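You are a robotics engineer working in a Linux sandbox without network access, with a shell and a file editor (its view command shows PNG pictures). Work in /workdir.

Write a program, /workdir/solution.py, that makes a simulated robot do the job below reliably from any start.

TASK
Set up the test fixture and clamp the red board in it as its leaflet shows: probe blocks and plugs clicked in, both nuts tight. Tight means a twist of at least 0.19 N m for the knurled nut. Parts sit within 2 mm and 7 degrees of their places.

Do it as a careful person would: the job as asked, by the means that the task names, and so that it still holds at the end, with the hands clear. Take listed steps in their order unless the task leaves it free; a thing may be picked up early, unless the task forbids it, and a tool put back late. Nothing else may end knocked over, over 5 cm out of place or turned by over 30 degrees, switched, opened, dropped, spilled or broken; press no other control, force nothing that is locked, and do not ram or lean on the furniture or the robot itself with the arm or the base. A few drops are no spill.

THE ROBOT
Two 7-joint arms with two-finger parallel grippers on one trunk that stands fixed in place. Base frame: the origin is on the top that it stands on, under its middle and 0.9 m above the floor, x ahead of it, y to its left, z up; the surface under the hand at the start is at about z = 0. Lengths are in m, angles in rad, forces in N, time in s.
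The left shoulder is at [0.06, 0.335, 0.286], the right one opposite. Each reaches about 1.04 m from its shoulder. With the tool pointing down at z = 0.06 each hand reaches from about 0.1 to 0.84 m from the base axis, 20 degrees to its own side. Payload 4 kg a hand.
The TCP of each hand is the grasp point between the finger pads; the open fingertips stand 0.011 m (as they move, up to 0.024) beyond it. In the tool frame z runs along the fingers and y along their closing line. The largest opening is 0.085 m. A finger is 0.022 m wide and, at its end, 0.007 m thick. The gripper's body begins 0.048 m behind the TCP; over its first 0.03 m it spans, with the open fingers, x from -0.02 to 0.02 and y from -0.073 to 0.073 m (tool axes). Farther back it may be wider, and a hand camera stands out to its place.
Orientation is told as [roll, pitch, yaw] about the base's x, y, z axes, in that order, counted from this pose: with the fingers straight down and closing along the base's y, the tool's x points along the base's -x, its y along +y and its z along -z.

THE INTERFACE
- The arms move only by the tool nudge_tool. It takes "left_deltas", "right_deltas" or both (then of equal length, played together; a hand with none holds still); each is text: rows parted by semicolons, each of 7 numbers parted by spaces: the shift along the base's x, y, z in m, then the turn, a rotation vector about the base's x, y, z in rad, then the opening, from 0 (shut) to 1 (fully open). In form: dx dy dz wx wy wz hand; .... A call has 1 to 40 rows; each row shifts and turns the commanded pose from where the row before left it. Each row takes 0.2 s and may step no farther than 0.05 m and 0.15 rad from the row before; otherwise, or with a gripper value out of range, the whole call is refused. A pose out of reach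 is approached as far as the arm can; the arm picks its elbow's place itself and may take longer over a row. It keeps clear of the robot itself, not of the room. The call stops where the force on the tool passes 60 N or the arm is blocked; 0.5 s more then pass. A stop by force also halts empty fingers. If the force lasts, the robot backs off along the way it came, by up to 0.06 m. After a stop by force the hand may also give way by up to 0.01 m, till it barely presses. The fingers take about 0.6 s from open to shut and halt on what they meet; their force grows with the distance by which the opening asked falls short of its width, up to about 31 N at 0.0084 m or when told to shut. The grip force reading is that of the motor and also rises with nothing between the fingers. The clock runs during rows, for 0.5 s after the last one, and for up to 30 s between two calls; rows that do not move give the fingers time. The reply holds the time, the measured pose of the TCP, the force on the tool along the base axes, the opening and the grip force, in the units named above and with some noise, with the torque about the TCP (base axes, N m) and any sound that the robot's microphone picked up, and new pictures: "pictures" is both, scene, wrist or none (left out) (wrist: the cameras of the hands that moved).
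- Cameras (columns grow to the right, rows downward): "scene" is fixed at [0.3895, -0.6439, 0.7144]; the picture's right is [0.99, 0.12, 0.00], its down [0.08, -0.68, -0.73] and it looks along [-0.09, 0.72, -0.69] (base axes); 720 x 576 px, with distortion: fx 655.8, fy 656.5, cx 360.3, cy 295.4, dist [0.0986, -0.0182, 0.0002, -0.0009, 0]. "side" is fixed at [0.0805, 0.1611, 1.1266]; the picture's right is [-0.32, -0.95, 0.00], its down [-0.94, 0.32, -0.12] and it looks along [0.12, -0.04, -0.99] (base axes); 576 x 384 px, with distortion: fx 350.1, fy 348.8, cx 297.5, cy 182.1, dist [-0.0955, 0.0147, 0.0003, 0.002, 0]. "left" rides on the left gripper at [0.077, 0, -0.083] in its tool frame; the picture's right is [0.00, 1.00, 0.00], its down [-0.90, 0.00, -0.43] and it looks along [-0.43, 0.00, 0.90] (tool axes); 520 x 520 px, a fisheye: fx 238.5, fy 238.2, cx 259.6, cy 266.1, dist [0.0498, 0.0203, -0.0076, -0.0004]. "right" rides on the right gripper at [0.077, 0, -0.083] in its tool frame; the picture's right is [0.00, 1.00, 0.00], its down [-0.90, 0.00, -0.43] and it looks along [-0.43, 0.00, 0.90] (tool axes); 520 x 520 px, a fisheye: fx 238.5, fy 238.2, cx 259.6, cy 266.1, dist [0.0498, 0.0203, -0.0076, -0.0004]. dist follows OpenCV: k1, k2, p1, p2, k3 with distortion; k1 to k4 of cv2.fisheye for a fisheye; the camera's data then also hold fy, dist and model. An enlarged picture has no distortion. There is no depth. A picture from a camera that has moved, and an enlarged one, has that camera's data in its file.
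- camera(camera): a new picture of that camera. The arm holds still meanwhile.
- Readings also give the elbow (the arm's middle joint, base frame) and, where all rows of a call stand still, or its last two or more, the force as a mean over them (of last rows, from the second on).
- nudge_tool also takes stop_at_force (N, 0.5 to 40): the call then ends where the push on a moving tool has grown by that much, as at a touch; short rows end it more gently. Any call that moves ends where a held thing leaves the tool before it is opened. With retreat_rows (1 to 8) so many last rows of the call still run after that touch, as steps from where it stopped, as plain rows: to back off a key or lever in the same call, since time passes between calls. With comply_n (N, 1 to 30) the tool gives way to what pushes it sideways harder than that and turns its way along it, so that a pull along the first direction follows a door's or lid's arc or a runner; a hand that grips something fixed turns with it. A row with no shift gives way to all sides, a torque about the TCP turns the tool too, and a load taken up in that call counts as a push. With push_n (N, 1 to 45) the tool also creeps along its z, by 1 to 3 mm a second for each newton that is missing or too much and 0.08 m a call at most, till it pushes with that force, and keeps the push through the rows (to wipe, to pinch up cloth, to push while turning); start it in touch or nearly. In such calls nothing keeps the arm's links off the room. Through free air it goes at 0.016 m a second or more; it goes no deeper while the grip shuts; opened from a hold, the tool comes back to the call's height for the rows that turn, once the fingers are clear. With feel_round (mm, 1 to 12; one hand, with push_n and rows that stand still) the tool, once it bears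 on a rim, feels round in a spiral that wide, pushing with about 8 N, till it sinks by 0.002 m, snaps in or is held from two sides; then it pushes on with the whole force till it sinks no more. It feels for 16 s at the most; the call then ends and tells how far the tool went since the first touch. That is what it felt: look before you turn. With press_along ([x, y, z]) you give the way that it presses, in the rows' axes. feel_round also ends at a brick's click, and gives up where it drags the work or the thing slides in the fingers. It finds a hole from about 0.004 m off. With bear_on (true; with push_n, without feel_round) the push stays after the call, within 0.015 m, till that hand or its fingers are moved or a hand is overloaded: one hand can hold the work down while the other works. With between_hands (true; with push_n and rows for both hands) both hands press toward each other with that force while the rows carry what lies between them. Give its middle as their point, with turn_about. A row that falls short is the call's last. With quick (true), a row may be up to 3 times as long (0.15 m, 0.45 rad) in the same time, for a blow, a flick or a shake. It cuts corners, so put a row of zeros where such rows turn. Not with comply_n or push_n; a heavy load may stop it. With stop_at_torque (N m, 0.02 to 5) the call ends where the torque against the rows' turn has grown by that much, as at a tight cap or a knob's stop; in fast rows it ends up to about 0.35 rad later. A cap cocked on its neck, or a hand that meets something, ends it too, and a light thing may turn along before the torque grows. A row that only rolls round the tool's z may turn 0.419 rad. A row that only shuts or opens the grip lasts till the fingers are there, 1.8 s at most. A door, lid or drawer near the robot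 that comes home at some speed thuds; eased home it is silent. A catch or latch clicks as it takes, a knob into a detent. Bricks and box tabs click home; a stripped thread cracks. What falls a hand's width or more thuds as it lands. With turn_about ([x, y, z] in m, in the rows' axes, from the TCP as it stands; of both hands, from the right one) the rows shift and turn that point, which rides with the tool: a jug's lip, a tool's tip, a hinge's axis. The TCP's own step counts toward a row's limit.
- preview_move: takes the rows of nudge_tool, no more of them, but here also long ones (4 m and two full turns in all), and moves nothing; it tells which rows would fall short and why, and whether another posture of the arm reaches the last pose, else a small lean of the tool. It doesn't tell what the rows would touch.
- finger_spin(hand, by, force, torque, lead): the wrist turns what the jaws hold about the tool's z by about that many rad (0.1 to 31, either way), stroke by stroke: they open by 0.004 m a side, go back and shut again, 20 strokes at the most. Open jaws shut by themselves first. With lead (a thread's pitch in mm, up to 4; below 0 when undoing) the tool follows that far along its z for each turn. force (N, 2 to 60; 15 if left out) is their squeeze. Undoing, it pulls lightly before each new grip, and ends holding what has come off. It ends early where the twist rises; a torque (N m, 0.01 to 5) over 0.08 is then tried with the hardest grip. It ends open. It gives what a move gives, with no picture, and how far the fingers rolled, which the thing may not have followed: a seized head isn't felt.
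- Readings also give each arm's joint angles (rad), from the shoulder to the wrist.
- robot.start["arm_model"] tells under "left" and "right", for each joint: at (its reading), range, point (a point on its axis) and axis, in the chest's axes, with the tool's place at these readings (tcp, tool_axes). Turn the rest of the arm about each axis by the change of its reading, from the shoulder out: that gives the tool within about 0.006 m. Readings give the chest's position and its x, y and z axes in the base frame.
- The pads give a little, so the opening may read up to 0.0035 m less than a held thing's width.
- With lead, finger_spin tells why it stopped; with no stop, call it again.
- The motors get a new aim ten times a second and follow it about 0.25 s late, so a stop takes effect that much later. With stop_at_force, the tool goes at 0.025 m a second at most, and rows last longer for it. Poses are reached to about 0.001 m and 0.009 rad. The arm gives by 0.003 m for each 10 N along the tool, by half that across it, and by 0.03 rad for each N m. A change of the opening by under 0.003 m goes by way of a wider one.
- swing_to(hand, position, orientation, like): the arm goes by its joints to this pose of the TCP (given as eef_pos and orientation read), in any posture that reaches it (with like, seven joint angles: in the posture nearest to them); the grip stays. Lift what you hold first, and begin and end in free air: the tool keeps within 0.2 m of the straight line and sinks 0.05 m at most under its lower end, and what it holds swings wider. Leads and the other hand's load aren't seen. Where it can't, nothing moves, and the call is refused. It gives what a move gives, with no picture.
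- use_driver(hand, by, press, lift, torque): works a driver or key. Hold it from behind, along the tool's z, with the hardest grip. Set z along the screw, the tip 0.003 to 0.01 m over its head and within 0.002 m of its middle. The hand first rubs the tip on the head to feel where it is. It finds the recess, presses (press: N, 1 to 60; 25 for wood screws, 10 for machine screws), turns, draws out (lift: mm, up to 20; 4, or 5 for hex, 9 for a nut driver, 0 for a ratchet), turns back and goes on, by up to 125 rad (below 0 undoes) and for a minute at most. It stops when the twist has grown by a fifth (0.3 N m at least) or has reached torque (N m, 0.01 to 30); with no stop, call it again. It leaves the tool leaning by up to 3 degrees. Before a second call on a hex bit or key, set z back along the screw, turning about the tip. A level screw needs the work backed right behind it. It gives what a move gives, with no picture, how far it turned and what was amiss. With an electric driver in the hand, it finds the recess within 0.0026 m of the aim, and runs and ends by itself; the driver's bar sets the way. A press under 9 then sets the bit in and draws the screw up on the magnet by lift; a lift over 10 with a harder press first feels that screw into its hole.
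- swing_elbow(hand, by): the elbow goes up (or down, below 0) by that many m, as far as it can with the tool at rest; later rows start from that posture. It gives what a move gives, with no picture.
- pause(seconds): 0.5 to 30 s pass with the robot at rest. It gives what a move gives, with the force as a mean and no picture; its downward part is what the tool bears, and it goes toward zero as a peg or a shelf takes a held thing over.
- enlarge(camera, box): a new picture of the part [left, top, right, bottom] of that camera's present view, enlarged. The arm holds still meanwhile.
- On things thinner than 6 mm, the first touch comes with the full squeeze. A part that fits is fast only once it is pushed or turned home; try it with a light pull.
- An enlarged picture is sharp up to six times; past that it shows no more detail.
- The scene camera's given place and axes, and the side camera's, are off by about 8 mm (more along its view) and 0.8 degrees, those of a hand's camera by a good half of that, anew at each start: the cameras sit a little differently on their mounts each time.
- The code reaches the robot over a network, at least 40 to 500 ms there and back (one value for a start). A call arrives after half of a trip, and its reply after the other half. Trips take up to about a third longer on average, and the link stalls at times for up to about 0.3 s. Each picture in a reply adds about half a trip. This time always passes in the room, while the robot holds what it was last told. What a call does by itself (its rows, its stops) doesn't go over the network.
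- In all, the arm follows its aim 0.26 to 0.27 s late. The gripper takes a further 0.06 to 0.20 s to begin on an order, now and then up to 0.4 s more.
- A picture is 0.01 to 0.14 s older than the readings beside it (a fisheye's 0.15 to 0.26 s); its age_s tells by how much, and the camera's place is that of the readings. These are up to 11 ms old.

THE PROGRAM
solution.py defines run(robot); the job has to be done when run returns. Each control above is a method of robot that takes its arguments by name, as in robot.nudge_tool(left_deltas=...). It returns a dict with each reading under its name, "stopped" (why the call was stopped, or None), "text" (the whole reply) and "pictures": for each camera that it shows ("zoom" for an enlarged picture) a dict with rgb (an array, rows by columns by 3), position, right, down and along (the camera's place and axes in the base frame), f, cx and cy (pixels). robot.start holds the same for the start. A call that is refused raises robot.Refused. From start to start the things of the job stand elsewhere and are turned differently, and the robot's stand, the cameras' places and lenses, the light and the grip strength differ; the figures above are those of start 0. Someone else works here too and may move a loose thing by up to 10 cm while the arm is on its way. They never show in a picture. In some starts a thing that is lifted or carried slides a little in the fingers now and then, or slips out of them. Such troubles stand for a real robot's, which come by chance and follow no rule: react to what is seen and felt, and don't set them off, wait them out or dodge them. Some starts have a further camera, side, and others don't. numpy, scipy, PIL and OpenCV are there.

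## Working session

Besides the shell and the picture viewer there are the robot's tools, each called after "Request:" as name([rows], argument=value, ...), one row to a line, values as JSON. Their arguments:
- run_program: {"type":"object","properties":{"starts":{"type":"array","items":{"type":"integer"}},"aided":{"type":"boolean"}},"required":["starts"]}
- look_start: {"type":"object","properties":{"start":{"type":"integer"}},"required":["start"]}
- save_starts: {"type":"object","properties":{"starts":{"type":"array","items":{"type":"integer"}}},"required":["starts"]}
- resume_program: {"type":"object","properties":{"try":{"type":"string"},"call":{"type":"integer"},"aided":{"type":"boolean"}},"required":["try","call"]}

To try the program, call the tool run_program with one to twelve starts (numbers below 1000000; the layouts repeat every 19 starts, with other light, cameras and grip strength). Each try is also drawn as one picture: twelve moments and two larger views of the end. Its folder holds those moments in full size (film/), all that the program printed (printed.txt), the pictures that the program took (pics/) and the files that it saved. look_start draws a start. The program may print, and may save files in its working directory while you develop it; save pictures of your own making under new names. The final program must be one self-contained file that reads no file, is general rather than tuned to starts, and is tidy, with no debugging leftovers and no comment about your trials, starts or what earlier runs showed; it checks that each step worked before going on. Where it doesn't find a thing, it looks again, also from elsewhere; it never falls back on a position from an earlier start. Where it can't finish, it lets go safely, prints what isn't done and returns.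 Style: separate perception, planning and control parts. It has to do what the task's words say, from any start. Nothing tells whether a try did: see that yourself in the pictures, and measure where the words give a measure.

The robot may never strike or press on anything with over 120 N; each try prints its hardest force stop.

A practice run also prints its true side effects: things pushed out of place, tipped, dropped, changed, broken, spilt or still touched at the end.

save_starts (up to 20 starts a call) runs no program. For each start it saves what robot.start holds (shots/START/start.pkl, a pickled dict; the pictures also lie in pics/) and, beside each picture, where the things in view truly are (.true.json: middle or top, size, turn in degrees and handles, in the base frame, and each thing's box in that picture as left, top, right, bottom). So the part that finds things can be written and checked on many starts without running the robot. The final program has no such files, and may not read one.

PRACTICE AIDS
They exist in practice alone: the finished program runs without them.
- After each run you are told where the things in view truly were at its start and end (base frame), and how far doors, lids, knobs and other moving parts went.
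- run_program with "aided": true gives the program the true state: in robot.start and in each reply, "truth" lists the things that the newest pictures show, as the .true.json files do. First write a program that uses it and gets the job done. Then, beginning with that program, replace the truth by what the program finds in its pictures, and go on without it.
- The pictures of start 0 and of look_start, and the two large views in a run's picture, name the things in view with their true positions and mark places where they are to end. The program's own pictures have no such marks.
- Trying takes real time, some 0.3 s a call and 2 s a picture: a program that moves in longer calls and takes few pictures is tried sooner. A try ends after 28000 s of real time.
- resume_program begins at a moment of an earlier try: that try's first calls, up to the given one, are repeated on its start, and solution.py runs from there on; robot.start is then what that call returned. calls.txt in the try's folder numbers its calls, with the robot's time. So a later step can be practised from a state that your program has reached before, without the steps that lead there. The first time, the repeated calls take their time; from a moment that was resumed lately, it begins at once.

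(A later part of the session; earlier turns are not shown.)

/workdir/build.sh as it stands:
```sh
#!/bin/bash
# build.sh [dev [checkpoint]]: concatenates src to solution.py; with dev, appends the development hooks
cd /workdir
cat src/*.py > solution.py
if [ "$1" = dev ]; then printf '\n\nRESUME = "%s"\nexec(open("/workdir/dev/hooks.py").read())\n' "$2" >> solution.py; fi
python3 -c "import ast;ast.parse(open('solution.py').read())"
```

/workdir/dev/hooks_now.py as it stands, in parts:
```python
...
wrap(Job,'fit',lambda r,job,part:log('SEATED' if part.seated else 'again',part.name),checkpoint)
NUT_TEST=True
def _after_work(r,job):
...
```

```bash
cd /workdir && sed -n 1,290p src/e_plan.py
```

```text
# ======================================================================================================================
# Planning: the arm's reach, room for the hand, grips and routes
# ======================================================================================================================

UPPER_ARM, FOREARM, HAND = 0.4208, 0.3143, 0.3095
FULL_OPENING, HALF_PAD = 0.085, 0.011
PLAY_TO_TAKE, PLAY_TO_LEAVE = 9 * MM, 5 * MM
HOVER, STANDOFF, LOOKOUT = 0.05, 0.012, 0.3
ROW_SHIFT, ROW_TURN = 0.04, 0.13
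# Costs of plans, in which a handy grip with ample room costs next to nothing.
QUARTER_TURN, NO_WAY = 3.7, 14
TOOL_DOWN = np.diag([1.0, -1.0, -1.0])
CAMERA = frame([0.077, 0, -0.083], turn(-0.4462 * Y) @ turn(Z * np.pi / 2))
# The part of the bench that is surveyed, about the fixture's y.  The room beyond it is taken to be occupied.
WORK_AREA = np.array([(-0.07, -0.48, 0), (0.66, 0.48, 0)])
BEYOND = Shape(boxes=[(700, 950 * a, 0, 400, 1000, 600) for a in SIDES] + [(1000, 0, 0, 400, 440, 2400)], pitch=5000)
MAST = Shape(rounds=[(0, 0, 0, 110, 72), (-30, 0, 0, 800, 45)], pitch=50)
OWN_BASE, OTHER_BASE = (Shape(rounds=[(0, 0, 0, 220, 48), (0, 0, 220, top, 62)], pitch=50) for top in (340, 450))
LINKS = [Shape(rounds=[(0, 0, -50, length / MM + 50, 55)], pitch=50) for length in (UPPER_ARM, FOREARM, HAND)]
HAND_BULK = Shape(rounds=[(0, 0, -170, 25, 105)], pitch=50)
# The robot refuses to bring these balls, which fill the fully open gripper, into the columns of its trunk and arms.
GUARD = np.array([(0, 43, 1, 15), (0, -43, 1, 15), (0, 58, -45, 17), (0, -58, -45, 17), (0, 0, -88, 52)]) * MM
COLUMNS = np.array([(0, 0, 45), (65, 333, 53), (65, -333, 53)]) * MM


def fingertip(width):
    """How far the fingertips stand beyond the TCP at this opening."""
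    return np.sqrt(0.0575 ** 2 - (width / 2 - 0.0055) ** 2) - 0.033


def fingers(width):
    """The pieces of the gripper that stand in its own camera's view, in the tool's frame."""
    half, tip = width / 2 / MM, fingertip(width) / MM
    return Shape(boxes=[(0, 0, -100, -48, 42, 150)]
                 + [(0, a * (half + 6.5), tip - 43, tip, 22.5, 13.5) for a in SIDES]
                 + [(0, a * (half + 20), -70, tip - 37, 40, 39) for a in SIDES], pitch=50)


OPEN_FINGERS = fingers(FULL_OPENING)


def hand_balls(width, held=None):
    """Balls that fill the hand and what it holds, in the tool's frame: rows of x, y, z, radius and the wanted margin."""
    half, tip = width / 2 / MM, fingertip(width) / MM
    balls = [(0, 0, -68, 22, 12), (-38, 0, -97, 19, 15), (52, 0, -100, 19, 15), (83, 0, -97, 22, 15)]
    balls += [(0, 0, z, 40, 18) for z in (-125, -165, -205)] + [(0, 0, z, 53, 20) for z in (-260, -310)]
    for a in SIDES:
        balls += [(x, a * (half + 3.5), tip - back, 3.5, 1.5) for x in (-7.5, 0, 7.5) for back in (3.5, 10)]
        balls += [(x, a * (half + 6.5), tip - back, 6.5, 3) for x in (-5, 5) for back in (12, 20, 28, 36)]
        balls += [(x, a * (half + 18), tip - 50, 13, 5) for x in (-4, 4)]
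        balls += [(0, a * (half / 2 + 35), -52, 18, 10), (0, a * 48, -77, 21, 12), (60, a * 26, -150, 23, 15)]
    balls = np.array(balls) * MM
    if held is None:
        return balls
    shape, in_hand = held
    points = apply(in_hand, shape.points[::max(1, len(shape.points) // 40)])
    return np.vstack([balls, np.c_[points, np.tile([0, 0.015], (len(points), 1))]])


def carried(poses, points):
    """The points of the tool's frame at each of the poses."""
    return points @ poses[:, :3, :3].transpose(0, 2, 1) + poses[:, None, :3, 3]


def room(solids, centres, radii, margins):
    """The least clearance of each set of balls from the solids, as a share of the wanted margin."""
    clearance = np.full(centres.shape[:-1], np.inf)
    for shape, pose in solids:
        near = np.linalg.norm(centres - apply(pose, shape.middle), axis=-1) < shape.reach + radii + 3 * margins
        if near.any():
            distance = shape.distance(apply(inverse(pose), centres[near])) - np.broadcast_to(radii, near.shape)[near]
            clearance[near] = np.minimum(clearance[near], distance)
    return (clearance / margins).min(-1)


class Arm:
    """An arm with its elbow up.  Its state is its wrist's pan, radius and height, and the tool's lean (two) and spin."""

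    # The hard and the comfortable range of the upper arm's lift, the elbow's bend and the wrist's twist, bend and roll.
    LIMITS = np.array([(0.04, 0.25, 1.6, 2.0), (0.22, 0.55, 2.3, 2.48), (-2.0, -1.3, 1.3, 2.0), (0.12, 0.4, 1.75, 1.98),
                       (-2.9, -2.5, 2.5, 2.9)]).T

    def __init__(self, shoulder):
        self.shoulder = shoulder

    def joints(self, poses):
        """The pan, and the five angles that LIMITS lists, for each of the poses."""
        wrist = poses[:, :3, 3] - HAND * poses[:, :3, 2] - self.shoulder
        pan = heading(wrist)
        bend = np.arccos(np.clip(((wrist ** 2).sum(1) - UPPER_ARM ** 2 - FOREARM ** 2) / (2 * UPPER_ARM * FOREARM), -1, 1))
        lift = (np.arctan2(np.hypot(wrist[:, 0], wrist[:, 1]), wrist[:, 2])
                - np.arctan2(FOREARM * np.sin(bend), UPPER_ARM + FOREARM * np.cos(bend)))
        tool = Rotation.from_euler("ZY", np.c_[pan, lift + bend]).inv().as_matrix() @ poses[:, :3, :3]
        return pan, np.c_[lift, bend, heading(tool[:, :, 2]), np.arccos(np.clip(tool[:, 2, 2], -1, 1)),
                          np.arctan2(-tool[:, 2, 1], tool[:, 2, 0])]

    def strain(self, poses):
        """How far the joints leave their comfortable range, or the gripper nears the robot's body: 1 is the limit."""
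        angles = self.joints(poses)[1]
        lowest, low, high, highest = self.LIMITS
        gaps = length_of(carried(poses, GUARD[:, :3])[..., None, :2] - COLUMNS[:, :2]) - COLUMNS[:, 2] - GUARD[:, 3:]
        return np.c_[(low - angles) / (low - lowest), (angles - high) / (highest - high),
                     1.4 - 100 * gaps.min((1, 2))].clip(0).max(1)

    def elbows(self, poses):
        pan, angles = self.joints(poses)
        lift = angles[:, 0]
        return self.shoulder + UPPER_ARM * np.c_[np.sin(lift) * np.cos(pan), np.sin(lift) * np.sin(pan), np.cos(lift)]

    def solids(self, pose, elbow=None):
        """This arm as an obstacle to the other one."""
        elbow = self.elbows(pose[None])[0] if elbow is None else elbow
        points = [self.shoulder, elbow, apply(pose, -HAND * Z), pose[:3, 3]]
        return [(HAND_BULK, pose)] + [(link, frame(a, turn_onto(Z, unit(b - a))))
                                      for link, a, b in zip(LINKS, points, points[1:])]

    def room(self, poses, balls, solids):
        elbows, wrists = self.elbows(poses)[:, None], carried(poses, -HAND * Z[None])
        shares = np.array([0.25, 0.5, 0.75])[:, None]
        links = np.hstack([elbows + shares * 0.7 * (self.shoulder - elbows), elbows, elbows + shares * (wrists - elbows)])
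        sizes = np.vstack([balls[:, 3:], np.tile([0.055, 0.05], (links.shape[1], 1))])
        return room(solids, np.hstack([carried(poses, balls[:, :3]), links]), *sizes.T)

    def cost(self, poses, balls, solids):
        """The cost of standing at each of the poses: infinite where the arm cannot or the hand has no room."""
        strain = self.strain(poses)
        cost = np.where(strain < 1, strain ** 2, np.inf)
        if (strain < 1).any():
            free = self.room(poses[strain < 1], balls, solids)
            cost[strain < 1] += np.where(free > 0.15, 2 * (1 - free).clip(0) ** 2, np.inf)
        return cost

    def state(self, pose):
        wrist = apply(pose, -HAND * Z) - self.shoulder
        rotation = turn(-heading(wrist) * Z) @ pose[:3, :3]
        lean, (_, _, twist, _, roll) = turn_onto(-Z, rotation[:, 2]), self.joints(pose[None])[1][0]
        spin = np.unwrap([-twist - roll, heading(lean.T @ rotation[:, 0])])[1]
        return np.r_[heading(wrist), np.hypot(*wrist[:2]), wrist[2], turn_vector(lean)[:2], spin]

    def poses(self, states):
        pan, radius, height, lean_x, lean_y, spin = states.T
        poses = np.tile(np.eye(4), (len(states), 1, 1))
        poses[:, :3, :3] = (Rotation.from_rotvec(np.outer(pan, Z)) * Rotation.from_rotvec(np.c_[lean_x, lean_y, 0 * pan])
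                            * Rotation.from_rotvec(np.outer(spin, Z))).as_matrix() @ TOOL_DOWN
        poses[:, :3, 3] = self.shoulder + np.c_[radius * np.cos(pan), radius * np.sin(pan), height] + HAND * poses[:, :3, 2]
        return poses

    def aloft(self, pans, radii, spins):
        """Poses with the tool pointing down, high enough to clear all that stands on the bench.  Pans count outward."""
        side, height = np.sign(self.shoulder[1]), LOOKOUT + HAND - self.shoulder[2]
        return self.poses(np.array([(side * pan, radius, height, 0, 0, spin)
                                    for pan, radius, spin in itertools.product(pans, radii, spins)]))

    def parks(self, solids):
        """The poses in which the arm can wait, from inside to as far out as the solids let it swing."""
        poses = self.aloft(np.arange(-1.2, 1.6, 0.1), [0.41], (-1.6, 0, 1.6))
        free = (self.room(poses, hand_balls(FULL_OPENING), solids) > 1).reshape(-1, 3)
        free[0] = True
        return poses[(free & np.minimum.accumulate(free.any(1))[:, None]).ravel()]

    def path(self, stops):
        """Poses one row apart through the states.  The upper arm leans no less on the way than at its ends."""
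        stops = np.array(stops)
        states = np.vstack([np.linspace(a, b, 25) for a, b in zip(stops, stops[1:])])
        lift = min(self.LIMITS[1, 0], *self.joints(self.poses(stops[[0, -1]]))[1][:, 0])
        farthest = max(0.715, *np.hypot(*stops[[0, -1], 1:3].T))
        rise = states[:, 2] - UPPER_ARM * np.cos(lift)
        states[:, 1] = np.clip(states[:, 1], UPPER_ARM * np.sin(lift) + np.sqrt((FOREARM ** 2 - rise ** 2).clip(0)),
                               np.sqrt(farthest ** 2 - states[:, 2] ** 2))
        poses = self.poses(states)
        shifts = np.linalg.norm(np.diff(poses[:, :3, 3], axis=0), axis=1)
        turns = Rotation.from_matrix(poses[1:, :3, :3] @ poses[:-1, :3, :3].transpose(0, 2, 1)).magnitude()
        rows = np.r_[0, np.cumsum(np.maximum(shifts / ROW_SHIFT, turns / ROW_TURN) + 1e-9)]
        marks = np.linspace(0, rows[-1], int(rows[-1]) + 2)[1:]
        return self.poses(np.array([np.interp(marks, rows, column) for column in states.T]).T)

    def ascent(self, pose, rise, righting):
        """States that lead straight up from the pose, and take back that share of the tool's lean on the way."""
        lean = righting * turn_vector(turn_onto(pose[:3, 2], -Z))
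        return [self.state(frame(pose[:3, 3] + share * rise * Z, turn(share ** 2 * lean) @ pose[:3, :3]))
                for share in np.linspace(0, 1, 4 if righting else 2)]

    def route(self, start, goal, balls, solids):
        """The cheapest way up, across and down from the start to the goal, or None.

        If need be, the tool is righted for the crossing, and the crossing bends inward or to one side.
        """
        best, least = None, np.inf
        balls = np.c_[balls[:, :4], balls[:, 4].clip(0.025)]
        tight, limit = self.room(np.array([start, goal]), balls, solids), 0.1 + max(1, self.strain(start[None])[0])
        for swerve, righting in itertools.product((0, -0.3, 0.3), (0, 1, 0.5)):
            for height, inward in itertools.product((0, 0.1, 0.135, 0.17, 0.21, 0.27, 0.32), (False, True)):
                up, down = (self.ascent(pose, max(0.025 * np.clip(1 - free, 0, 1), height - pose[2, 3]), righting)
                            for pose, free in zip((start, goal), tight))
                ends = np.array([up[-1], down[-1]])
                ends[:, 1] = 0.42 if inward else ends[:, 1]
                poses = self.path([*up, ends[0], ends.mean(0) + swerve * np.eye(6)[0], ends[1], *down[::-1]])
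                strain = self.strain(poses)
                cost = 0.03 * len(poses) + (strain ** 2).mean()
                if strain.max() < limit and cost < least:
                    free = self.room(np.vstack([poses, (poses + np.vstack([start[None], poses[:-1]])) / 2]), balls, solids)
                    cost += 3 * ((1 - free).clip(0) ** 2).sum()
                    if free.min() >= min(0.3, *tight) - 0.05 and cost < least:
                        best, least = poses, cost
            if best is not None:
                break
        return best


def equals(kind, pose):
    """The poses in which a part of this kind lies as it does in the given one."""
    return np.array([pose @ frame(rotation=turn(Z * 2 * np.pi * k / kind.yaws)) for k in range(kind.yaws)])


def restings(kind, rotation, spot):
    """The poses, a twelfth of a turn apart, in which a part with this tilt rests on a spot of the bench."""
    return np.array([kind.shape.resting(turn(Z * k * np.pi / 6) @ rotation, *spot) for k in range(12)])


@dataclass
class Grip:
    """The tool's pose in the part's frame, the width between the pads, the opening before, and how poor the grip is.

    short is how far above its seat the part has to be let go, because the fingers reach so far down on it.
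    """
    tool: np.ndarray
    width: float
    opening: float
    cost: float
    short: float


def faces(kind, up, endwise, askew):
    """The ways to close on a part: the closing line, the thickness, points of the face that the pads meet, and a cost.

    endwise adds the ends of a lying part, and askew the ways across its corners.
    """
    foot, top, length, width = np.array(kind.hold) * MM
    if kind.round:
        ways = [(turn(Z * (heading(up) + k * np.pi / 12)) @ X, width, 0, 0) for k in range(24)]
    else:
        ways = [(a * Y, width, min(length, 16 * MM), 0) for a in SIDES]
        ways += [(a * X, length, min(width, 16 * MM), 0.3) for a in SIDES if kind is not PLATE]
    for closing, thickness, span, cost in ways:
        yield closing, thickness, np.array([u * np.cross(Z, closing) + z * Z for z in np.linspace(foot, top, 9)
                                            for u in np.linspace(-span / 2, span / 2, 7)]), cost
    if endwise:
        for a in SIDES:
            yield a * Z, np.ptp(kind.shape.hull[:, 2]), kind.shape.middle + grid(3 * MM, 1.5 * MM), 0.5
    if askew and not kind.large:
        for k in range(24):
            closing = turn(up * k * np.pi / 12) @ turn_onto(Z, up) @ X
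            spread = (kind.shape.hull - kind.core) @ closing
            middle = kind.core + closing * (spread.min() + spread.max()) / 2
            yield closing, np.ptp(spread), middle + grid(3 * MM, 1.5 * MM, np.cross(up, closing), up), 1.5


def pad_place(face, across, back, floors, offsets):
    """Where the fingertips cover most of the face and stay above the floors, which are (up, level) pairs.

    Returns the middle of the fingertips' edge and the share of the face that the pads cover.
    """
    tips = face.mean(0) + np.outer(offsets, across)
    depths = [(tips @ up - HALF_PAD * abs(across @ up) - level) / (back @ up) for up, level in floors]
    tips -= np.outer(np.min(depths, axis=0), back)
    away = face - tips[:, None]
    shares = (np.clip((HALF_PAD - np.abs(away @ across)) / (3 * MM), 0, 1) * np.clip(away @ back / (3 * MM), 0, 1)).mean(1)
    best = np.argmax(shares - 4 * np.abs(offsets))
    return tips[best], shares[best]


def grips(kind, pose, goal, seating, cramped):
    """The grips by which a part can be taken from its pose and be seated, or else be laid down, as in the goal.

    For a cramped place there are also grips with less play, off the middle, high enough to clear a tray, and askew.
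    """
    ups = pose[2, :3], goal[2, :3]
    short = 4 * MM if seating and kind in (PIN, POST) and ups[0][2] < 0.7 else 0
    floors = [(up, (kind.shape.hull @ up).min() + 1.2 * MM) for up in ups]
    if seating or ups[0][2] > 0.7:
        floors.append((Z, kind.floor * MM - short))
    centred = seating and kind is NUT
    manners = [(floors, np.zeros(1) if centred else np.arange(-5, 6) * 2 * MM)]
    if cramped:
        manners += [(floors, np.array([a * 6 * MM])) for a in SIDES if not centred]
        manners += [(floors + [(ups[0], (TRAY + 1.5) * MM - pose[2, 3])], manners[0][1])]
    endwise = kind.round and max(abs(up[2]) for up in ups) < 0.3
    for closing, thickness, face, cost in faces(kind, ups[0], endwise, cramped and not seating):
```

```bash
cd /workdir && sed -n 291,553p src/e_plan.py
```

```text
        if abs(closing @ ups[0]) > (0.45 if abs(ups[0][2]) > 0.8 else 0.2) or abs(closing @ ups[1]) > 0.2:
            continue
        for lean in [0] if centred else np.radians(np.arange(-63, 64, 9)):
            back = turn(closing * lean) @ unit(ups[1] - (ups[1] @ closing) * closing)
            across, leans = np.cross(back, closing), np.arccos(np.clip([back @ up for up in ups], -1, 1))
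            for manner in manners if leans.max() < 1.12 else []:
                tip, share = pad_place(face, across, back, *manner)
                tool = frame(tip + fingertip(thickness) * back, np.array([across, closing, -back]).T)
                flaws = cost + 0.6 * leans[0] ** 2 + 1.2 * leans[1] ** 2 + 2 * (1 - share) ** 2
                if share > 0.2:
                    yield Grip(tool, thickness, thickness + PLAY_TO_TAKE, flaws, short)
                if share > 0.2 and cramped:
                    yield Grip(tool, thickness, thickness + PLAY_TO_LEAVE, flaws + 0.4, short)


@dataclass
class Transfer:
    """How an arm takes a part from where it lies to a goal, which is its seat or else a place on the bench."""
    arm: Arm
    seating: bool
    grip: Grip
    pick: np.ndarray
    goal: np.ndarray
    cost: float


def stop_cost(arm, poses, width, rise, solids):
    """The cost of coming down from the height rise to each of the poses, with the fingers opened to this width."""
    above = poses.copy()
    above[:, 2, 3] += rise
    strain = arm.strain(above)
    return arm.cost(poses, hand_balls(width), solids) + np.where(strain < 1, 0.5 * strain ** 2, np.inf)


def plan_transfer(arm, choices, kind, pose, goals, solids, seating, failed):
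    """The cheapest transfer of a part, by one of the grips, to one of the goals, which differ by their yaw; or None.

    Picks like those that have failed cost more.
    """
    picks = np.array([pose @ grip.tool for grip in choices])
    costs = np.array([grip.cost + sum(other is arm and gap(pick, before)[1] < 0.4 for other, before in failed)
                      for grip, pick in zip(choices, picks)])
    for opening in {grip.opening for grip in choices}:
        same = np.array([grip.opening == opening for grip in choices])
        costs[same] += stop_cost(arm, picks[same], opening, HOVER, solids)
    best, rise = None, max(0.025, kind.entry * MM + STANDOFF)
    for k in np.argsort(costs):
        if costs[k] >= (best.cost if best else np.inf):
            break
        grip = choices[k]
        places = goals @ shifted(grip.tool, grip.short * Z)
        totals = costs[k] + stop_cost(arm, places, grip.width + PLAY_TO_LEAVE, rise, solids)
        totals += 0.03 * np.abs(arm.joints(places)[1][:, 4] - arm.joints(picks[[k]])[1][0, 4])
        if totals.min() < (best.cost if best else np.inf):
            best = Transfer(arm, seating, grip, picks[k], goals[totals.argmin()], totals.min())
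    return best


def viewpoints(arm, target, distance, solids):
    """Tool poses whose camera looks straight at the target from this distance, and their costs."""
    leans = [0 * Z] + [size * turn(Z * k * np.pi / 4) @ X for size in (0.3, 0.6, 0.85) for k in range(8)]
    poses, costs = [], []
    for lean, k in itertools.product(leans, range(12)):
        rotation = turn(lean) @ turn(Z * k * np.pi / 6) @ TOOL_DOWN
        sight = rotation @ CAMERA[:3, 2]
        if sight[2] < -0.6:
            poses.append(frame(target - distance * sight - rotation @ CAMERA[:3, 3], rotation))
            costs.append(0.5 * lean @ lean)
    poses = np.array(poses)
    return poses, costs + arm.cost(poses, hand_balls(FULL_OPENING), solids)


def sight(pose, places, solids):
    """How well, from 0 to 1, the camera of a hand at this pose sees each of the places."""
    camera = pose @ CAMERA
    eye = camera[:3, 3]
    distances = np.linalg.norm(places - eye, axis=1)
    seen = (places - eye) @ camera[:3, 2] > 0.56 * distances
    for shape, place in [*solids, (OPEN_FINGERS, pose)]:
        back = inverse(place)
        seen &= ~shape.hides(apply(back, places), apply(back, eye), margin=0.01)
    return seen * np.clip((0.64 - distances) / 0.15, 0, 1)


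def choose_lookouts(poses, places, solids, times, used):
    """The indices of a few poses that together see each place so many times, from other sides than the used eyes."""
    sights = np.array([sight(pose, places, solids) for pose in poses])
    eyes = (poses @ CAMERA)[:, :3, 3]
    wanted, chosen = np.minimum(times, sights.sum(0)), []
    while len(chosen) < 8:
        fresh = np.ones(len(poses))
        for eye in used:
            fresh *= 1 - 0.5 * np.exp(-(np.linalg.norm(eyes - eye, axis=1) / 0.06) ** 2)
        for k in chosen:
            fresh *= 1 - np.exp(-(np.linalg.norm(eyes - eyes[k], axis=1) / 0.1) ** 2)
        gains = fresh * (np.minimum(sights, wanted) * (1 + wanted)).mean(1)
        if gains.max() < 0.1:
            break
        chosen.append(gains.argmax())
        wanted = (wanted - sights[chosen[-1]]).clip(0)
    return chosen


class World:
    """What is known of the bench, and the plans that follow from it."""

    def __init__(self, arms, fixture):
        self.arms, self.fixture, self.middle = arms, fixture, frame(fixture[1, 3] * Y)
        self.area = apply(self.middle, WORK_AREA)
        self.parts = leaflet_steps()
        self.furnishings = [(BENCH, frame(0.22 * Z))]
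        self.doubts = []
        self.parks = {arm: arm.parks([(BEYOND, self.middle)]) for arm in arms}

    def seat(self, part):
        return self.fixture @ part.home

    def known_parts(self, but=None):
        """The parts as (shape, pose) pairs."""
        return [(part.kind.shape, self.seat(part) if part.seated else part.pose)
                for part in self.parts if part is not but and part.pose is not None]

    def cover(self, but=None):
        """What may hide a part.  The furnishings are sunk a little, so as not to hide a thin thing that lies on them."""
        return [(shape, shifted(pose, -2 * MM * Z)) for shape, pose in self.furnishings] + self.known_parts(but)

    def things(self, but=None):
        return [(FIXTURE, self.fixture)] + self.known_parts(but)

    def body(self, arm=None):
        return [(MAST, np.eye(4))] + [(OWN_BASE if each is arm else OTHER_BASE, frame(each.shoulder * [1, 1, 0]))
                                      for each in self.arms]

    def solids(self, arm, but=None):
        """All that an arm has to keep clear of.  The other arm is taken to have made way as far as it can."""
        other = self.arms[arm is self.arms[0]]
        return ([(BENCH, np.eye(4)), (BEYOND, self.middle)] + self.body(arm) + other.solids(self.parks[other][-1])
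                + self.furnishings + self.things(but))

    def misfit(self, part):
        return part.misfit(inverse(self.fixture) @ part.pose)

    def in_place(self, part):
        """Whether a part stands in its seat, be it pushed home or not."""
        beside, above, angle = self.misfit(part)
        upright = angle < (0.25 if part.kind.round else 0.1)
        return part.seated or upright and beside < 5 * MM and above < 0.7 * part.kind.entry * MM

    def loosen(self, part):
        """Notes that a catch let go while this part was seated: those near it have to be pushed home again."""
        for other in self.parts:
            near = length_of((self.seat(other) - self.seat(part))[:3, 3]) < 0.05
            if other.fast and other.kind.clicks and near and not part.kind.large:
                other.pose, other.fast, other.seated = self.seat(other), False, False

    def lost(self):
        return [part for part in self.parts if part.pose is None]

    def lose(self, part):
        part.pose, part.vague, part.fast, part.seated = None, False, False, False

    def doubt(self, part):
        """Gives up a part's pose, and will trust a sighting at that place less."""
        self.doubts.append(apply(part.pose, part.kind.core))
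        part.place = self.doubts[-1] if part.place is None else part.place
        self.lose(part)

    def rivals(self, part):
        """Of each other sort that looks like this part, the loose one that is most likely to lie where it seems to."""
        others = [other for other in self.parts if other.sort in PALE and other.sort != part.sort and not other.seated]
        others.sort(key=lambda other: 0 if other.pose is None else -gap(other.pose, part.pose)[0])
        return {other.sort: other for other in others if part.sort in PALE}.values()

    def note(self, sightings):
        """Gives each lost part the best sighting of its sort."""
        for sighting in sightings:
            part = next((part for part in self.lost() if part.sort == sighting.sort), None)
            if part and distance_from(self.things(), apply(sighting.pose, part.kind.core)) > 1 * MM:
                part.pose = sighting.pose

    def transfer(self, part, pose, goals, seating, but, busy=None):
        """The cheapest transfer by either arm, or None.  It costs a little to change from the busy arm to the other."""
        for cramped in (False, True):
            choices = list(grips(part.kind, pose, goals[0], seating, cramped))
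            plans = [plan_transfer(arm, choices, part.kind, pose, goals, self.solids(arm, but), seating, part.failed_grips)
                     for arm in self.arms if choices]
            best = min(filter(None, plans), key=lambda plan: plan.cost + 0.25 * (plan.arm is not busy), default=None)
            if best and best.cost < 1:
                break
        return best

    def spots(self, part):
        """A few free places on the bench, well apart and near the fixture, on which to lay a part down."""
        places = Chart((0.16, -0.34), (0.54, 0.3), 0.02).points(0.008).reshape(-1, 3) + self.middle[:3, 3]
        space = distance_from(self.body() + self.furnishings + self.things(part), places) - part.kind.shape.reach
        merits = np.minimum(space, 0.06) - 0.1 * length_of(places - self.fixture[:3, 3]) - (space < 0)
        for _ in range(7):
            best = places[merits.argmax()]
            yield best[:2]
            merits[length_of(places - best) < 0.09] -= 1

    def set_downs(self, arm, part, hand, held, width):
        """The best few goals on the bench for a part that is held so by a hand at this pose, and keeps its tilt."""
        goals = np.vstack([restings(part.kind, (hand @ held)[:3, :3], spot) for spot in self.spots(part)])
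        costs = stop_cost(arm, goals @ inverse(held), width + PLAY_TO_LEAVE, 0.03, self.solids(arm))
        costs += [0.1 * gap(goal, hand @ held)[1] for goal in goals]
        return goals[np.argsort(costs)[:min(4, np.isfinite(costs).sum())]]

    def remainder(self, part, pose):
        """The cost of seating a part from a pose on the bench, for which it may first have to be turned up."""
        kind, quarters = part.kind, round(tilt(pose) / (np.pi / 2))
        plan = self.transfer(part, pose, equals(kind, self.seat(part)), True, part) if quarters < 2 else None
        if plan or not quarters:
            return plan.cost if plan else NO_WAY
        goals = restings(kind, ON_SIDE[0] if quarters > 1 else np.eye(3), apply(pose, kind.shape.middle)[:2])
        plan = self.transfer(part, pose, goals, False, part)
        return plan.cost + 1.5 + QUARTER_TURN * (quarters - 1) if plan else NO_WAY

    def detour(self, part, busy):
        """The cost of going by way of the bench, and the first transfer for that.

        The part is stood upright there if it can be.  Otherwise it is laid on its side, or just moved to a freer place.
        """
        kind, quarters, plans = part.kind, tilt(part.pose) / (np.pi / 2), [(np.inf, None)]
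        for rest in [np.eye(3)] * int(quarters < 1.5) + [ON_SIDE[0]] * int(quarters > 0.5) + [part.pose[:3, :3]]:
            sectors = 1 if kind.round and rest[2, 2] > 0.9 else 4
            for goals in (some for spot in self.spots(part) for some in np.split(restings(kind, rest, spot), sectors)):
                first = self.transfer(part, part.pose, goals, False, part, busy)
                if first and first.cost < plans[0][0]:
                    plans.append((first.cost + self.remainder(part, first.goal), first))
                    plans.sort(key=lambda plan: plan[0])
                if plans[0][0] < max(1.2, QUARTER_TURN * quarters):
                    break
            if plans[0][0] < NO_WAY:
                break
        return plans[0]

    def plan(self, part, busy):
        """The next transfer of a part, or None.

        A vague part is first laid on the bench.  Of two like parts, each gets the seat that suits it better.
        """
        def direct(target, source):
            return self.transfer(target, source.pose, equals(target.kind, self.seat(target)), True, source, busy)

        def cost(plan):
            return plan.cost if plan else 10

        best = direct(part, part)
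        if best and self.in_place(part):
            return best
        if part.vague:
            return self.detour(part, busy)[1] or best
        for twin in self.parts:
            if twin is not part and twin.sort == part.sort and twin.pose is not None and not self.in_place(twin):
                swapped = direct(part, twin)
                if cost(swapped) + cost(direct(twin, part)) < cost(best) + cost(direct(twin, twin)) - 0.3:
                    best, part.pose, twin.pose, part.place, twin.place = swapped, twin.pose, part.pose, twin.place, part.place
        if cost(best) > 3:
            total, detour = self.detour(part, busy)
            if total + 1 < (best.cost if best else np.inf):
                return detour
        return best
```

```bash
cd /workdir && ./build.sh && cd dev && cat t23.py && (OMP_NUM_THREADS=1 nohup nice -n 15 python3 t23.py 0 > /tmp/t23_0.txt 2>&1 &)
```

```text
"""dry runs of whole layouts; with 'drop', each part is first put down at random"""
from dry import *
import svy,sys
from multiprocessing import Pool
def world(s):
    st=pickle.load(open(f'/workdir/shots/{s}/start.pkl','rb')); w=World(arms_of(st),pickle.load(open(f'prep/{s}.pkl','rb'))[1])
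    w.furnishings=[(FURN[k],p) for k,p in pickle.load(open(f'prep/clutter{s}.pkl','rb'))]; w.furnishings+=[(LEAFLET_STAND,p) for sh,p in w.furnishings if sh is LEAFLET]
    for p,q in zip(w.parts,pickle.load(open(f'prep/found{s}.pkl','rb'))): p.pose=q
    poses=[frame(st[n+'_eef_pos'],np.diag([-1.,1,-1])) for n in('left','right')]
    return w,poses
def scatter(w,p,rng):
    for _ in range(500):
        rests=[np.eye(3),*p.kind.rests]; R=turn(rng.uniform(0,6.28)*Z)@rests[rng.integers(len(rests))]
        xy=p.pose[:2,3]+rng.uniform()*(w.seat(p)[:2,3]-p.pose[:2,3])+rng.normal(0,0.05,2); pose=p.kind.shape.resting(R,*xy)
        if distance_from(w.body()+w.furnishings+w.things(p),apply(pose,np.vstack([p.kind.shape.hull,p.kind.shape.points]))).min()>0.001 and xy[0]>-0.03 and xy[1]<w.middle[1,3]+0.32: p.pose=pose; return
def one(a):
    s,seed=a; w,poses=world(s); job=DryJob(w,poses); rng=np.random.default_rng([s,seed]); out=[]; t0=time.time(); bad=0
    for p in w.parts:
        if p.pose is None: p.pose=w.seat(p); p.seated=True; continue
        if seed and not p.kind.large: scatter(w,p,rng)
        at=f"{KNAME[p.kind]}{mm(p.pose[:2,3]).astype(int)}t{np.degrees(tilt(p.pose)):.0f}"; pose0=p.pose; L=do_part(job,p,8)
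        if not p.seated or any(x[0] not in 'LR' for x in L) or (not seed and (len(L)>1 or float(L[0][1:4])>1.2)): out.append(f"  {at} {'' if p.seated else 'FAIL '}"+' '.join(x.replace('there is no ','no ').replace(' for the','')[:200] for x in L[:9]))
        p.pose=w.seat(p); p.seated=True
    print(f"{s}/{seed} rows {sum(h.rows for h in job.hands)} {time.time()-t0:.0f}s",*out,sep='\n',flush=True)
if __name__=='__main__':
    with Pool(2) as P: P.map(one,[(int(s),int(sys.argv[1])) for s in sys.argv[2:] or range(19)],1)
```

Request:
run_program(starts=[100,101,102,103])

```text
start 100: the program ran to its end; ended at 1290 s after 458 calls; force stops 0; side effects: none; picture: runs/022_start100/film.png
truly, at the start (base frame, m): test fixture middle [0.362, 0.23, 0.047], turned -90.0 degrees; locating pin middle [0.24, 0.267, 0.016], turned -58.0 degrees; support post middle [0.533, 0.18, 0.012], turned -172.0 degrees; stop sleeve middle [0.194, 0.301, 0.02], turned -37.0 degrees; locating pin middle [0.237, 0.347, 0.016], turned 103.0 degrees; support post middle [0.191, 0.588, 0.012], turned 79.0 degrees; stop sleeve middle [0.502, 0.222, 0.02], turned -176.0 degrees; sensor board middle [0.281, 0.002, 0.02], turned -95.0 degrees; pressure plate middle [0.455, -0.035, 0.026], turned -58.0 degrees; probe block middle [0.504, 0.322, 0.012], turned -132.0 degrees; probe block middle [0.175, 0.358, 0.012], turned -34.0 degrees; probe block middle [0.174, 0.123, 0.012], turned 137.0 degrees; probe block middle [0.546, 0.52, 0.012], turned 105.0 degrees; knurled nut middle [0.286, 0.569, 0.008], turned -169.0 degrees; knurled nut middle [0.247, 0.221, 0.008], turned -159.0 degrees; coding plug middle [0.07, 0.133, 0.016], turned -93.0 degrees
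truly, at the end (base frame, m): test fixture middle [0.362, 0.23, 0.047], turned -90.0 degrees; locating pin middle [0.348, 0.286, 0.043], turned -72.0 degrees; stop sleeve middle [0.38, 0.138, 0.056], turned -67.0 degrees; locating pin middle [0.412, 0.174, 0.043], turned -91.0 degrees; support post middle [0.348, 0.174, 0.039], turned -25.0 degrees; stop sleeve middle [0.379, 0.322, 0.056], turned -156.0 degrees; sensor board middle [0.379, 0.23, 0.059], turned -90.0 degrees; pressure plate middle [0.379, 0.23, 0.08], turned -90.0 degrees; probe block middle [0.399, 0.254, 0.04], turned -90.0 degrees; probe block middle [0.399, 0.206, 0.04], turned -90.0 degrees; probe block middle [0.361, 0.254, 0.04], turned 91.0 degrees; probe block middle [0.361, 0.206, 0.04], turned 90.0 degrees; knurled nut middle [0.379, 0.322, 0.091], turned 118.0 degrees; knurled nut middle [0.38, 0.138, 0.091], turned 156.0 degrees; coding plug middle [0.296, 0.264, 0.044], turned -90.0 degrees; loopback plug middle [0.295, 0.196, 0.044], turned -89.0 degrees
Done: the board is clamped in the fixture.

start 101: the program ran to its end; ended at 1317 s after 607 calls; force stops 0; side effects: none; picture: runs/022_start101/film.png
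truly, at the start (base frame, m): test fixture middle [0.362, 0.13, 0.047], turned -90.0 degrees; locating pin middle [0.566, 0.395, 0.016], turned -134.0 degrees; support post middle [0.169, 0.468, 0.012], turned -178.0 degrees; stop sleeve middle [0.191, 0.359, 0.02], turned 111.0 degrees; locating pin middle [0.473, 0.415, 0.006], turned -85.0 degrees; support post middle [0.377, 0.289, 0.012], turned -103.0 degrees; stop sleeve middle [0.144, 0.247, 0.02], turned 74.0 degrees; sensor board middle [0.166, -0.007, 0.014], turned -48.0 degrees; pressure plate middle [0.436, -0.145, 0.026], turned 56.0 degrees; probe block middle [0.483, 0.197, 0.012], turned -104.0 degrees; probe block middle [0.45, 0.278, 0.012], turned 109.0 degrees; probe block middle [0.142, 0.117, 0.012], turned 39.0 degrees; probe block middle [0.504, 0.152, 0.012], turned 1.0 degrees; knurled nut middle [0.221, 0.132, 0.008], turned -55.0 degrees; knurled nut middle [0.378, 0.459, 0.021], turned -46.0 degrees; coding plug middle [0.095, -0.124, 0.016], turned 163.0 degrees
truly, at the end (base frame, m): test fixture middle [0.361, 0.13, 0.047], turned -90.0 degrees; locating pin middle [0.348, 0.186, 0.043], turned -166.0 degrees; support post middle [0.411, 0.185, 0.039], turned 62.0 degrees; stop sleeve middle [0.379, 0.038, 0.056], turned 66.0 degrees; locating pin middle [0.411, 0.074, 0.043], turned 153.0 degrees; support post middle [0.347, 0.074, 0.039], turned -132.0 degrees; stop sleeve middle [0.38, 0.221, 0.056], turned 43.0 degrees; sensor board middle [0.379, 0.13, 0.059], turned -90.0 degrees; pressure plate middle [0.379, 0.13, 0.08], turned 90.0 degrees; probe block middle [0.398, 0.154, 0.04], turned -90.0 degrees; probe block middle [0.398, 0.106, 0.04], turned 90.0 degrees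; probe block middle [0.36, 0.154, 0.04], turned -90.0 degrees; probe block middle [0.36, 0.106, 0.04], turned -90.0 degrees; knurled nut middle [0.379, 0.038, 0.091], turned -89.0 degrees; knurled nut middle [0.38, 0.222, 0.091], turned -116.0 degrees; coding plug middle [0.295, 0.164, 0.044], turned 90.0 degrees
Done: the board is clamped in the fixture.

start 102: the program ran to its end; ended at 1096 s after 435 calls; force stops 0; side effects: none; picture: runs/022_start102/film.png
truly, at the start (base frame, m): test fixture middle [0.312, 0.08, 0.047], turned -90.0 degrees; locating pin middle [0.431, 0.125, 0.016], turned 160.0 degrees; support post middle [0.462, 0.247, 0.012], turned 63.0 degrees; stop sleeve middle [0.455, 0.337, 0.02], turned -77.0 degrees; locating pin middle [-0.002, 0.195, 0.016], turned 131.0 degrees; support post middle [0.432, -0.058, 0.012], turned -138.0 degrees; stop sleeve middle [0.095, -0.073, 0.02], turned 103.0 degrees; sensor board middle [0.134, 0.153, 0.007], turned 99.0 degrees; pressure plate middle [0.43, -0.251, 0.026], turned 4.0 degrees; probe block middle [0.451, 0.389, 0.012], turned 76.0 degrees; probe block middle [0.43, 0.203, 0.012], turned -46.0 degrees; probe block middle [0.396, 0.414, 0.012], turned -168.0 degrees; probe block middle [0.17, 0.285, 0.012], turned 104.0 degrees; knurled nut middle [0.146, 0.371, 0.008], turned -100.0 degrees; knurled nut middle [0.122, 0.276, 0.008], turned -80.0 degrees; coding plug middle [0.405, -0.104, 0.016], turned 97.0 degrees
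truly, at the end (base frame, m): test fixture middle [0.312, 0.08, 0.047], turned -90.0 degrees; locating pin middle [0.362, 0.024, 0.043], turned 159.0 degrees; support post middle [0.298, 0.024, 0.039], turned 63.0 degrees; stop sleeve middle [0.33, 0.172, 0.056], turned -77.0 degrees; locating pin middle [0.298, 0.136, 0.043], turned 86.0 degrees; support post middle [0.362, 0.136, 0.039], turned -123.0 degrees; stop sleeve middle [0.331, -0.012, 0.056], turned 102.0 degrees; sensor board middle [0.331, 0.08, 0.059], turned -90.0 degrees; pressure plate middle [0.33, 0.08, 0.08], turned 90.0 degrees; probe block middle [0.349, 0.104, 0.04], turned 90.0 degrees; probe block middle [0.349, 0.056, 0.04], turned -90.0 degrees; probe block middle [0.311, 0.104, 0.04], turned 90.0 degrees; probe block middle [0.311, 0.056, 0.04], turned 90.0 degrees; knurled nut middle [0.33, -0.012, 0.091], turned 170.0 degrees; knurled nut middle [0.33, 0.172, 0.091], turned -110.0 degrees; coding plug middle [0.246, 0.114, 0.044], turned 90.0 degrees
Done: the board is clamped in the fixture.

start 103: the program ran to its end; ended at 1163 s after 398 calls; force stops 0; side effects: none; picture: runs/022_start103/film.png
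truly, at the start (base frame, m): test fixture middle [0.362, 0.13, 0.047], turned -90.0 degrees; locating pin middle [0.53, 0.25, 0.016], turned 111.0 degrees; support post middle [0.13, 0.354, 0.012], turned 8.0 degrees; stop sleeve middle [0.315, 0.465, 0.02], turned -41.0 degrees; locating pin middle [0.538, 0.434, 0.016], turned -88.0 degrees; support post middle [0.354, 0.405, 0.016], turned -110.0 degrees; stop sleeve middle [0.507, 0.103, 0.02], turned 30.0 degrees; sensor board middle [0.183, 0.168, 0.007], turned -27.0 degrees; pressure plate middle [0.411, -0.184, 0.026], turned -111.0 degrees; probe block middle [0.52, 0.315, 0.012], turned -71.0 degrees; probe block middle [0.1, 0.396, 0.012], turned -165.0 degrees; probe block middle [0.484, 0.256, 0.012], turned 90.0 degrees; probe block middle [0.076, 0.194, 0.012], turned -109.0 degrees; knurled nut middle [0.499, 0.176, 0.008], turned 2.0 degrees; knurled nut middle [0.415, 0.336, 0.02], turned 1.0 degrees; coding plug middle [0.482, -0.019, 0.016], turned 125.0 degrees
truly, at the end (base frame, m): test fixture middle [0.362, 0.13, 0.047], turned -90.0 degrees; locating pin middle [0.412, 0.074, 0.043], turned 81.0 degrees; support post middle [0.348, 0.074, 0.039], turned -157.0 degrees; stop sleeve middle [0.38, 0.222, 0.056], turned -88.0 degrees; locating pin middle [0.348, 0.186, 0.043], turned -133.0 degrees; support post middle [0.412, 0.186, 0.039], turned -174.0 degrees; stop sleeve middle [0.38, 0.038, 0.056], turned 17.0 degrees; sensor board middle [0.379, 0.131, 0.059], turned -90.0 degrees; pressure plate middle [0.38, 0.13, 0.08], turned -90.0 degrees; probe block middle [0.399, 0.154, 0.04], turned -90.0 degrees; probe block middle [0.399, 0.106, 0.04], turned 90.0 degrees; probe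 block middle [0.361, 0.154, 0.04], turned 90.0 degrees; probe block middle [0.361, 0.106, 0.04], turned -90.0 degrees; knurled nut middle [0.38, 0.038, 0.091], turned -27.0 degrees; knurled nut middle [0.38, 0.222, 0.091], turned -123.0 degrees; coding plug middle [0.296, 0.164, 0.044], turned 90.0 degrees
Done: the board is clamped in the fixture.
```

View /workdir/runs/022_start101/film.png

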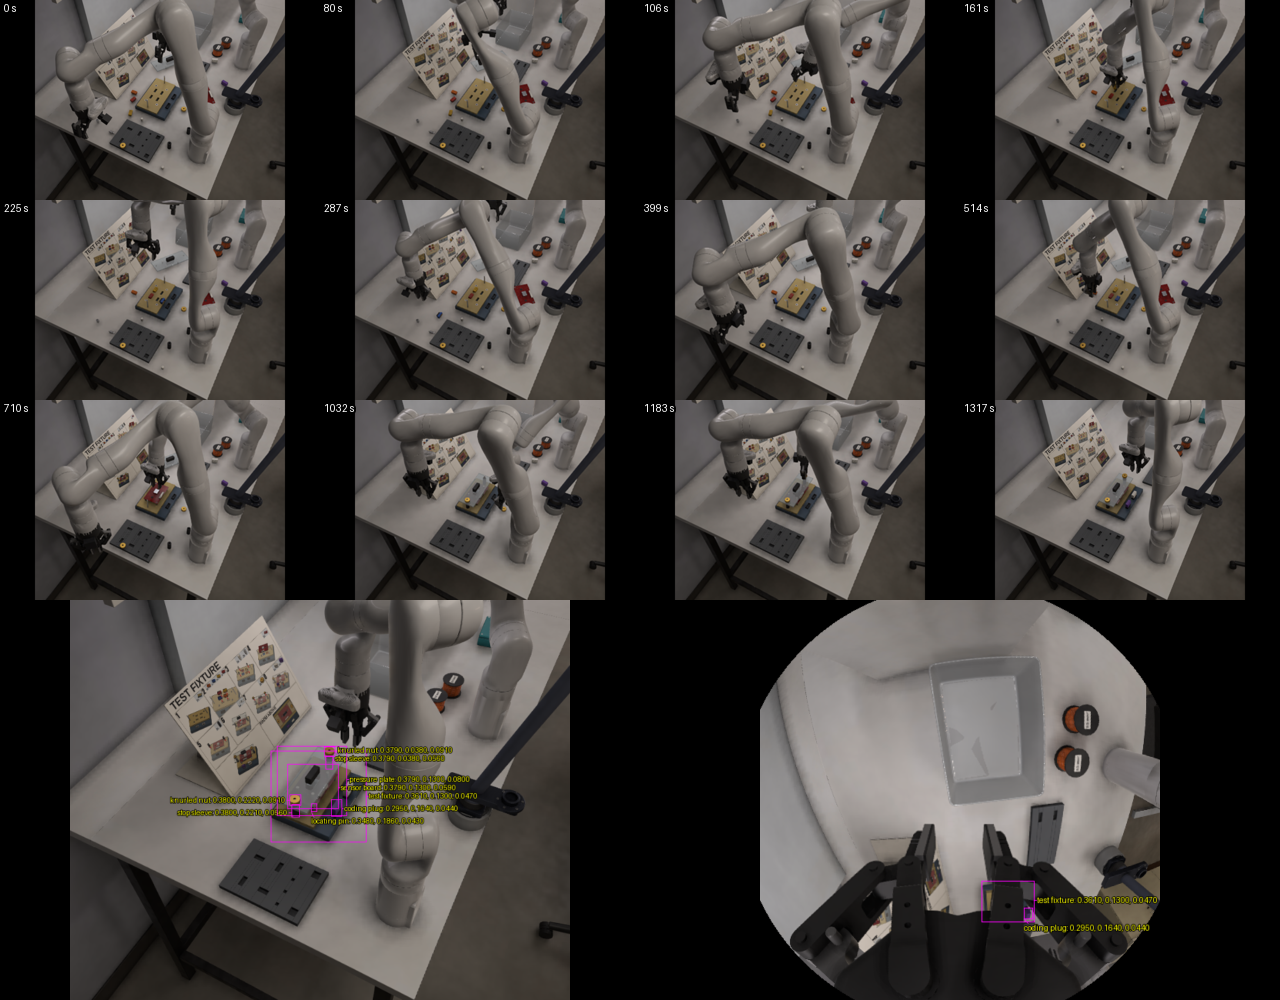

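```bash
cd /workdir && cp solution.py bak/solution_022.py && cat /tmp/t23_0.txt && ls runs/022_start101 runs/022_start101/film && head -c 1500 runs/022_start101/calls.txt
```

```text
0/0 rows 649 19s
  block[ 79 245]t0 R1.3/18/18
  plug[  96 -247]t0 L1.4/18/18
1/0 rows 696 33s
  block[128 373]t0 L3.1/36/36
2/0 rows 879 23s
  post[118 377]t0 L1.4/45/45
3/0 rows 691 22s
  nut[375 500]t1 L>0.3/18/18 R0.1/0/0
4/0 rows 822 26s
  block[186 436]t0 R1.5/27/27
  plug[ 327 -273]t0 L0.6/0/0 no clear route left hand L0.4/0/0
5/0 rows 769 23s
6/0 rows 755 21s
  pin[458 414]t90 L2.5/45/45 L0.1/0/0
7/0 rows 772 25s
  nut[120 276]t0 R>0.6/27/27 R0.1/0/0
  nut[145 372]t0 R>1.0/18/18 R0.1/0/0
8/0 rows 777 50s
  block[ 99 396]t0 L>3.2/45/45 L0.2/0/0
  post[129 354]t0 L1.6/45/45
9/0 rows 909 39s
  post[404 266]t90 R>0.2/0/0 R3.2/27/63 R0.1/0/0
11/0 rows 675 20s
12/0 rows 694 24s
10/0 rows 809 51s
  block[168 428]t0 L1.9/27/27
  board[160 192]t1 L1.4/27/27
  plug[149 305]t0 R>1.0/18/18 L0.6/9/9
14/0 rows 735 21s
  nut[215 482]t0 L>0.6/27/27 R0.1/0/0
13/0 rows 852 26s
  nut[208 414]t0 L>0.6/27/27 L0.1/0/0
  nut[172 516]t0 L>0.6/27/27 R0.1/0/0
16/0 rows 720 22s
  block[133 446]t0 L2.0/36/36
  nut[202 429]t0 R>0.3/18/18 R0.1/0/0
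15/0 rows 750 26s
  nut[264 417]t2 L>0.3/16/18 R0.1/0/0
  nut[175 380]t0 R>0.3/18/18 R0.1/0/0
  plug[ 70 -69]t0 R1.6/27/27
17/0 rows 689 41s
18/0 rows 863 72s
  board[ 67 477]t0 L>1.7/27/27 L0.8/18/18
  nut[274 783]t0 L>0.2/9/9 R0.6/0/0
  plug[231  16]t0 L1.8/18/18
runs/022_start101:
calls.txt
film
film.png
pics
printed.txt
solution.py

runs/022_start101/film:
00_0s.png
01_80s.png
02_106s.png
03_161s.png
04_225s.png
05_287s.png
06_399s.png
07_514s.png
08_710s.png
09_1032s.png
10_1183s.png
11_1317s.png
1 13.5 s nudge_tool
2 13.6 s camera
3 13.7 s enlarge
4 13.8 s enlarge
5 14.0 s enlarge
6 14.2 s enlarge
7 14.3 s enlarge
8 14.5 s enlarge
9 14.6 s enlarge
10 16.8 s nudge_tool
11 16.9 s camera
12 17.0 s enlarge
13 17.2 s enlarge
14 17.4 s enlarge
15 17.5 s enlarge
16 17.6 s enlarge
17 20.8 s nudge_tool
18 20.9 s camera
19 21.0 s enlarge
20 21.3 s enlarge
21 21.4 s enlarge
22 21.6 s enlarge
23 21.7 s enlarge
24 24.3 s nudge_tool
25 24.4 s camera
26 24.5 s enlarge
27 24.7 s enlarge
28 24.9 s enlarge
29 25.0 s enlarge
30 25.1 s enlarge
31 30.1 s nudge_tool
32 30.2 s camera
33 30.4 s enlarge
34 30.5 s enlarge
35 30.6 s enlarge
36 30.8 s enlarge
37 31.0 s enlarge
38 31.2 s enlarge
39 31.3 s enlarge
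40 37.5 s nudge_tool
41 37.5 s camera
42 37.7 s enlarge
43 37.8 s enlarge
44 38.0 s enlarge
45 38.1 s enlarge
46 38.2 s enlarge
47 38.4 s enlarge
48 38.5 s enlarge
49 40.6 s nudge_tool
50 40.7 s camera
51 40.9 s enlarge
52 41.0 s enlarge
53 41.2 s enlarge
54 41.3 s enlarge
55 41.5 s enlarge
56 41.6 s enlarge
57 41.8 s enlarge
58 45.7 s nudge_tool
59 45.8 s camera
60 46.0 s enlarge
61 46.1 s enlarge
62 46.2 s enlarge
63 46.4 s enlarge
64 46.5 s enlarge
65 46.6 s enlarge
66 46.8 s enlarge
67 79.7 s nudge_tool
68 79.8 s enlarge
69 82.8 s nudge_tool
70 82.9 s enlarge
71 87.7 s nudge_tool
72 87.8 s enlarge
73 90.8 s nudge_tool
74 90.9 s enlarge
75 94.0 s nudge_tool
76 94.1 s enlarge
77 97.9 s nudge_tool
78 100.7 s nudge_tool
79 100.8 s enlarge
80 103.9 s nudge_tool
81 104.0 s enlarge
82 106.
```

```bash
cd /workdir && sed -i 's/^NUT_TEST=True/NUT_TEST=False/' dev/hooks_now.py && ./build.sh dev && cd dev && (OMP_NUM_THREADS=1 nohup nice -n 15 python3 t23.py 1 8 9 10 11 12 13 14 15 16 17 18 > /tmp/t23_1.txt 2>&1 &)
```

```text
(no output)
```

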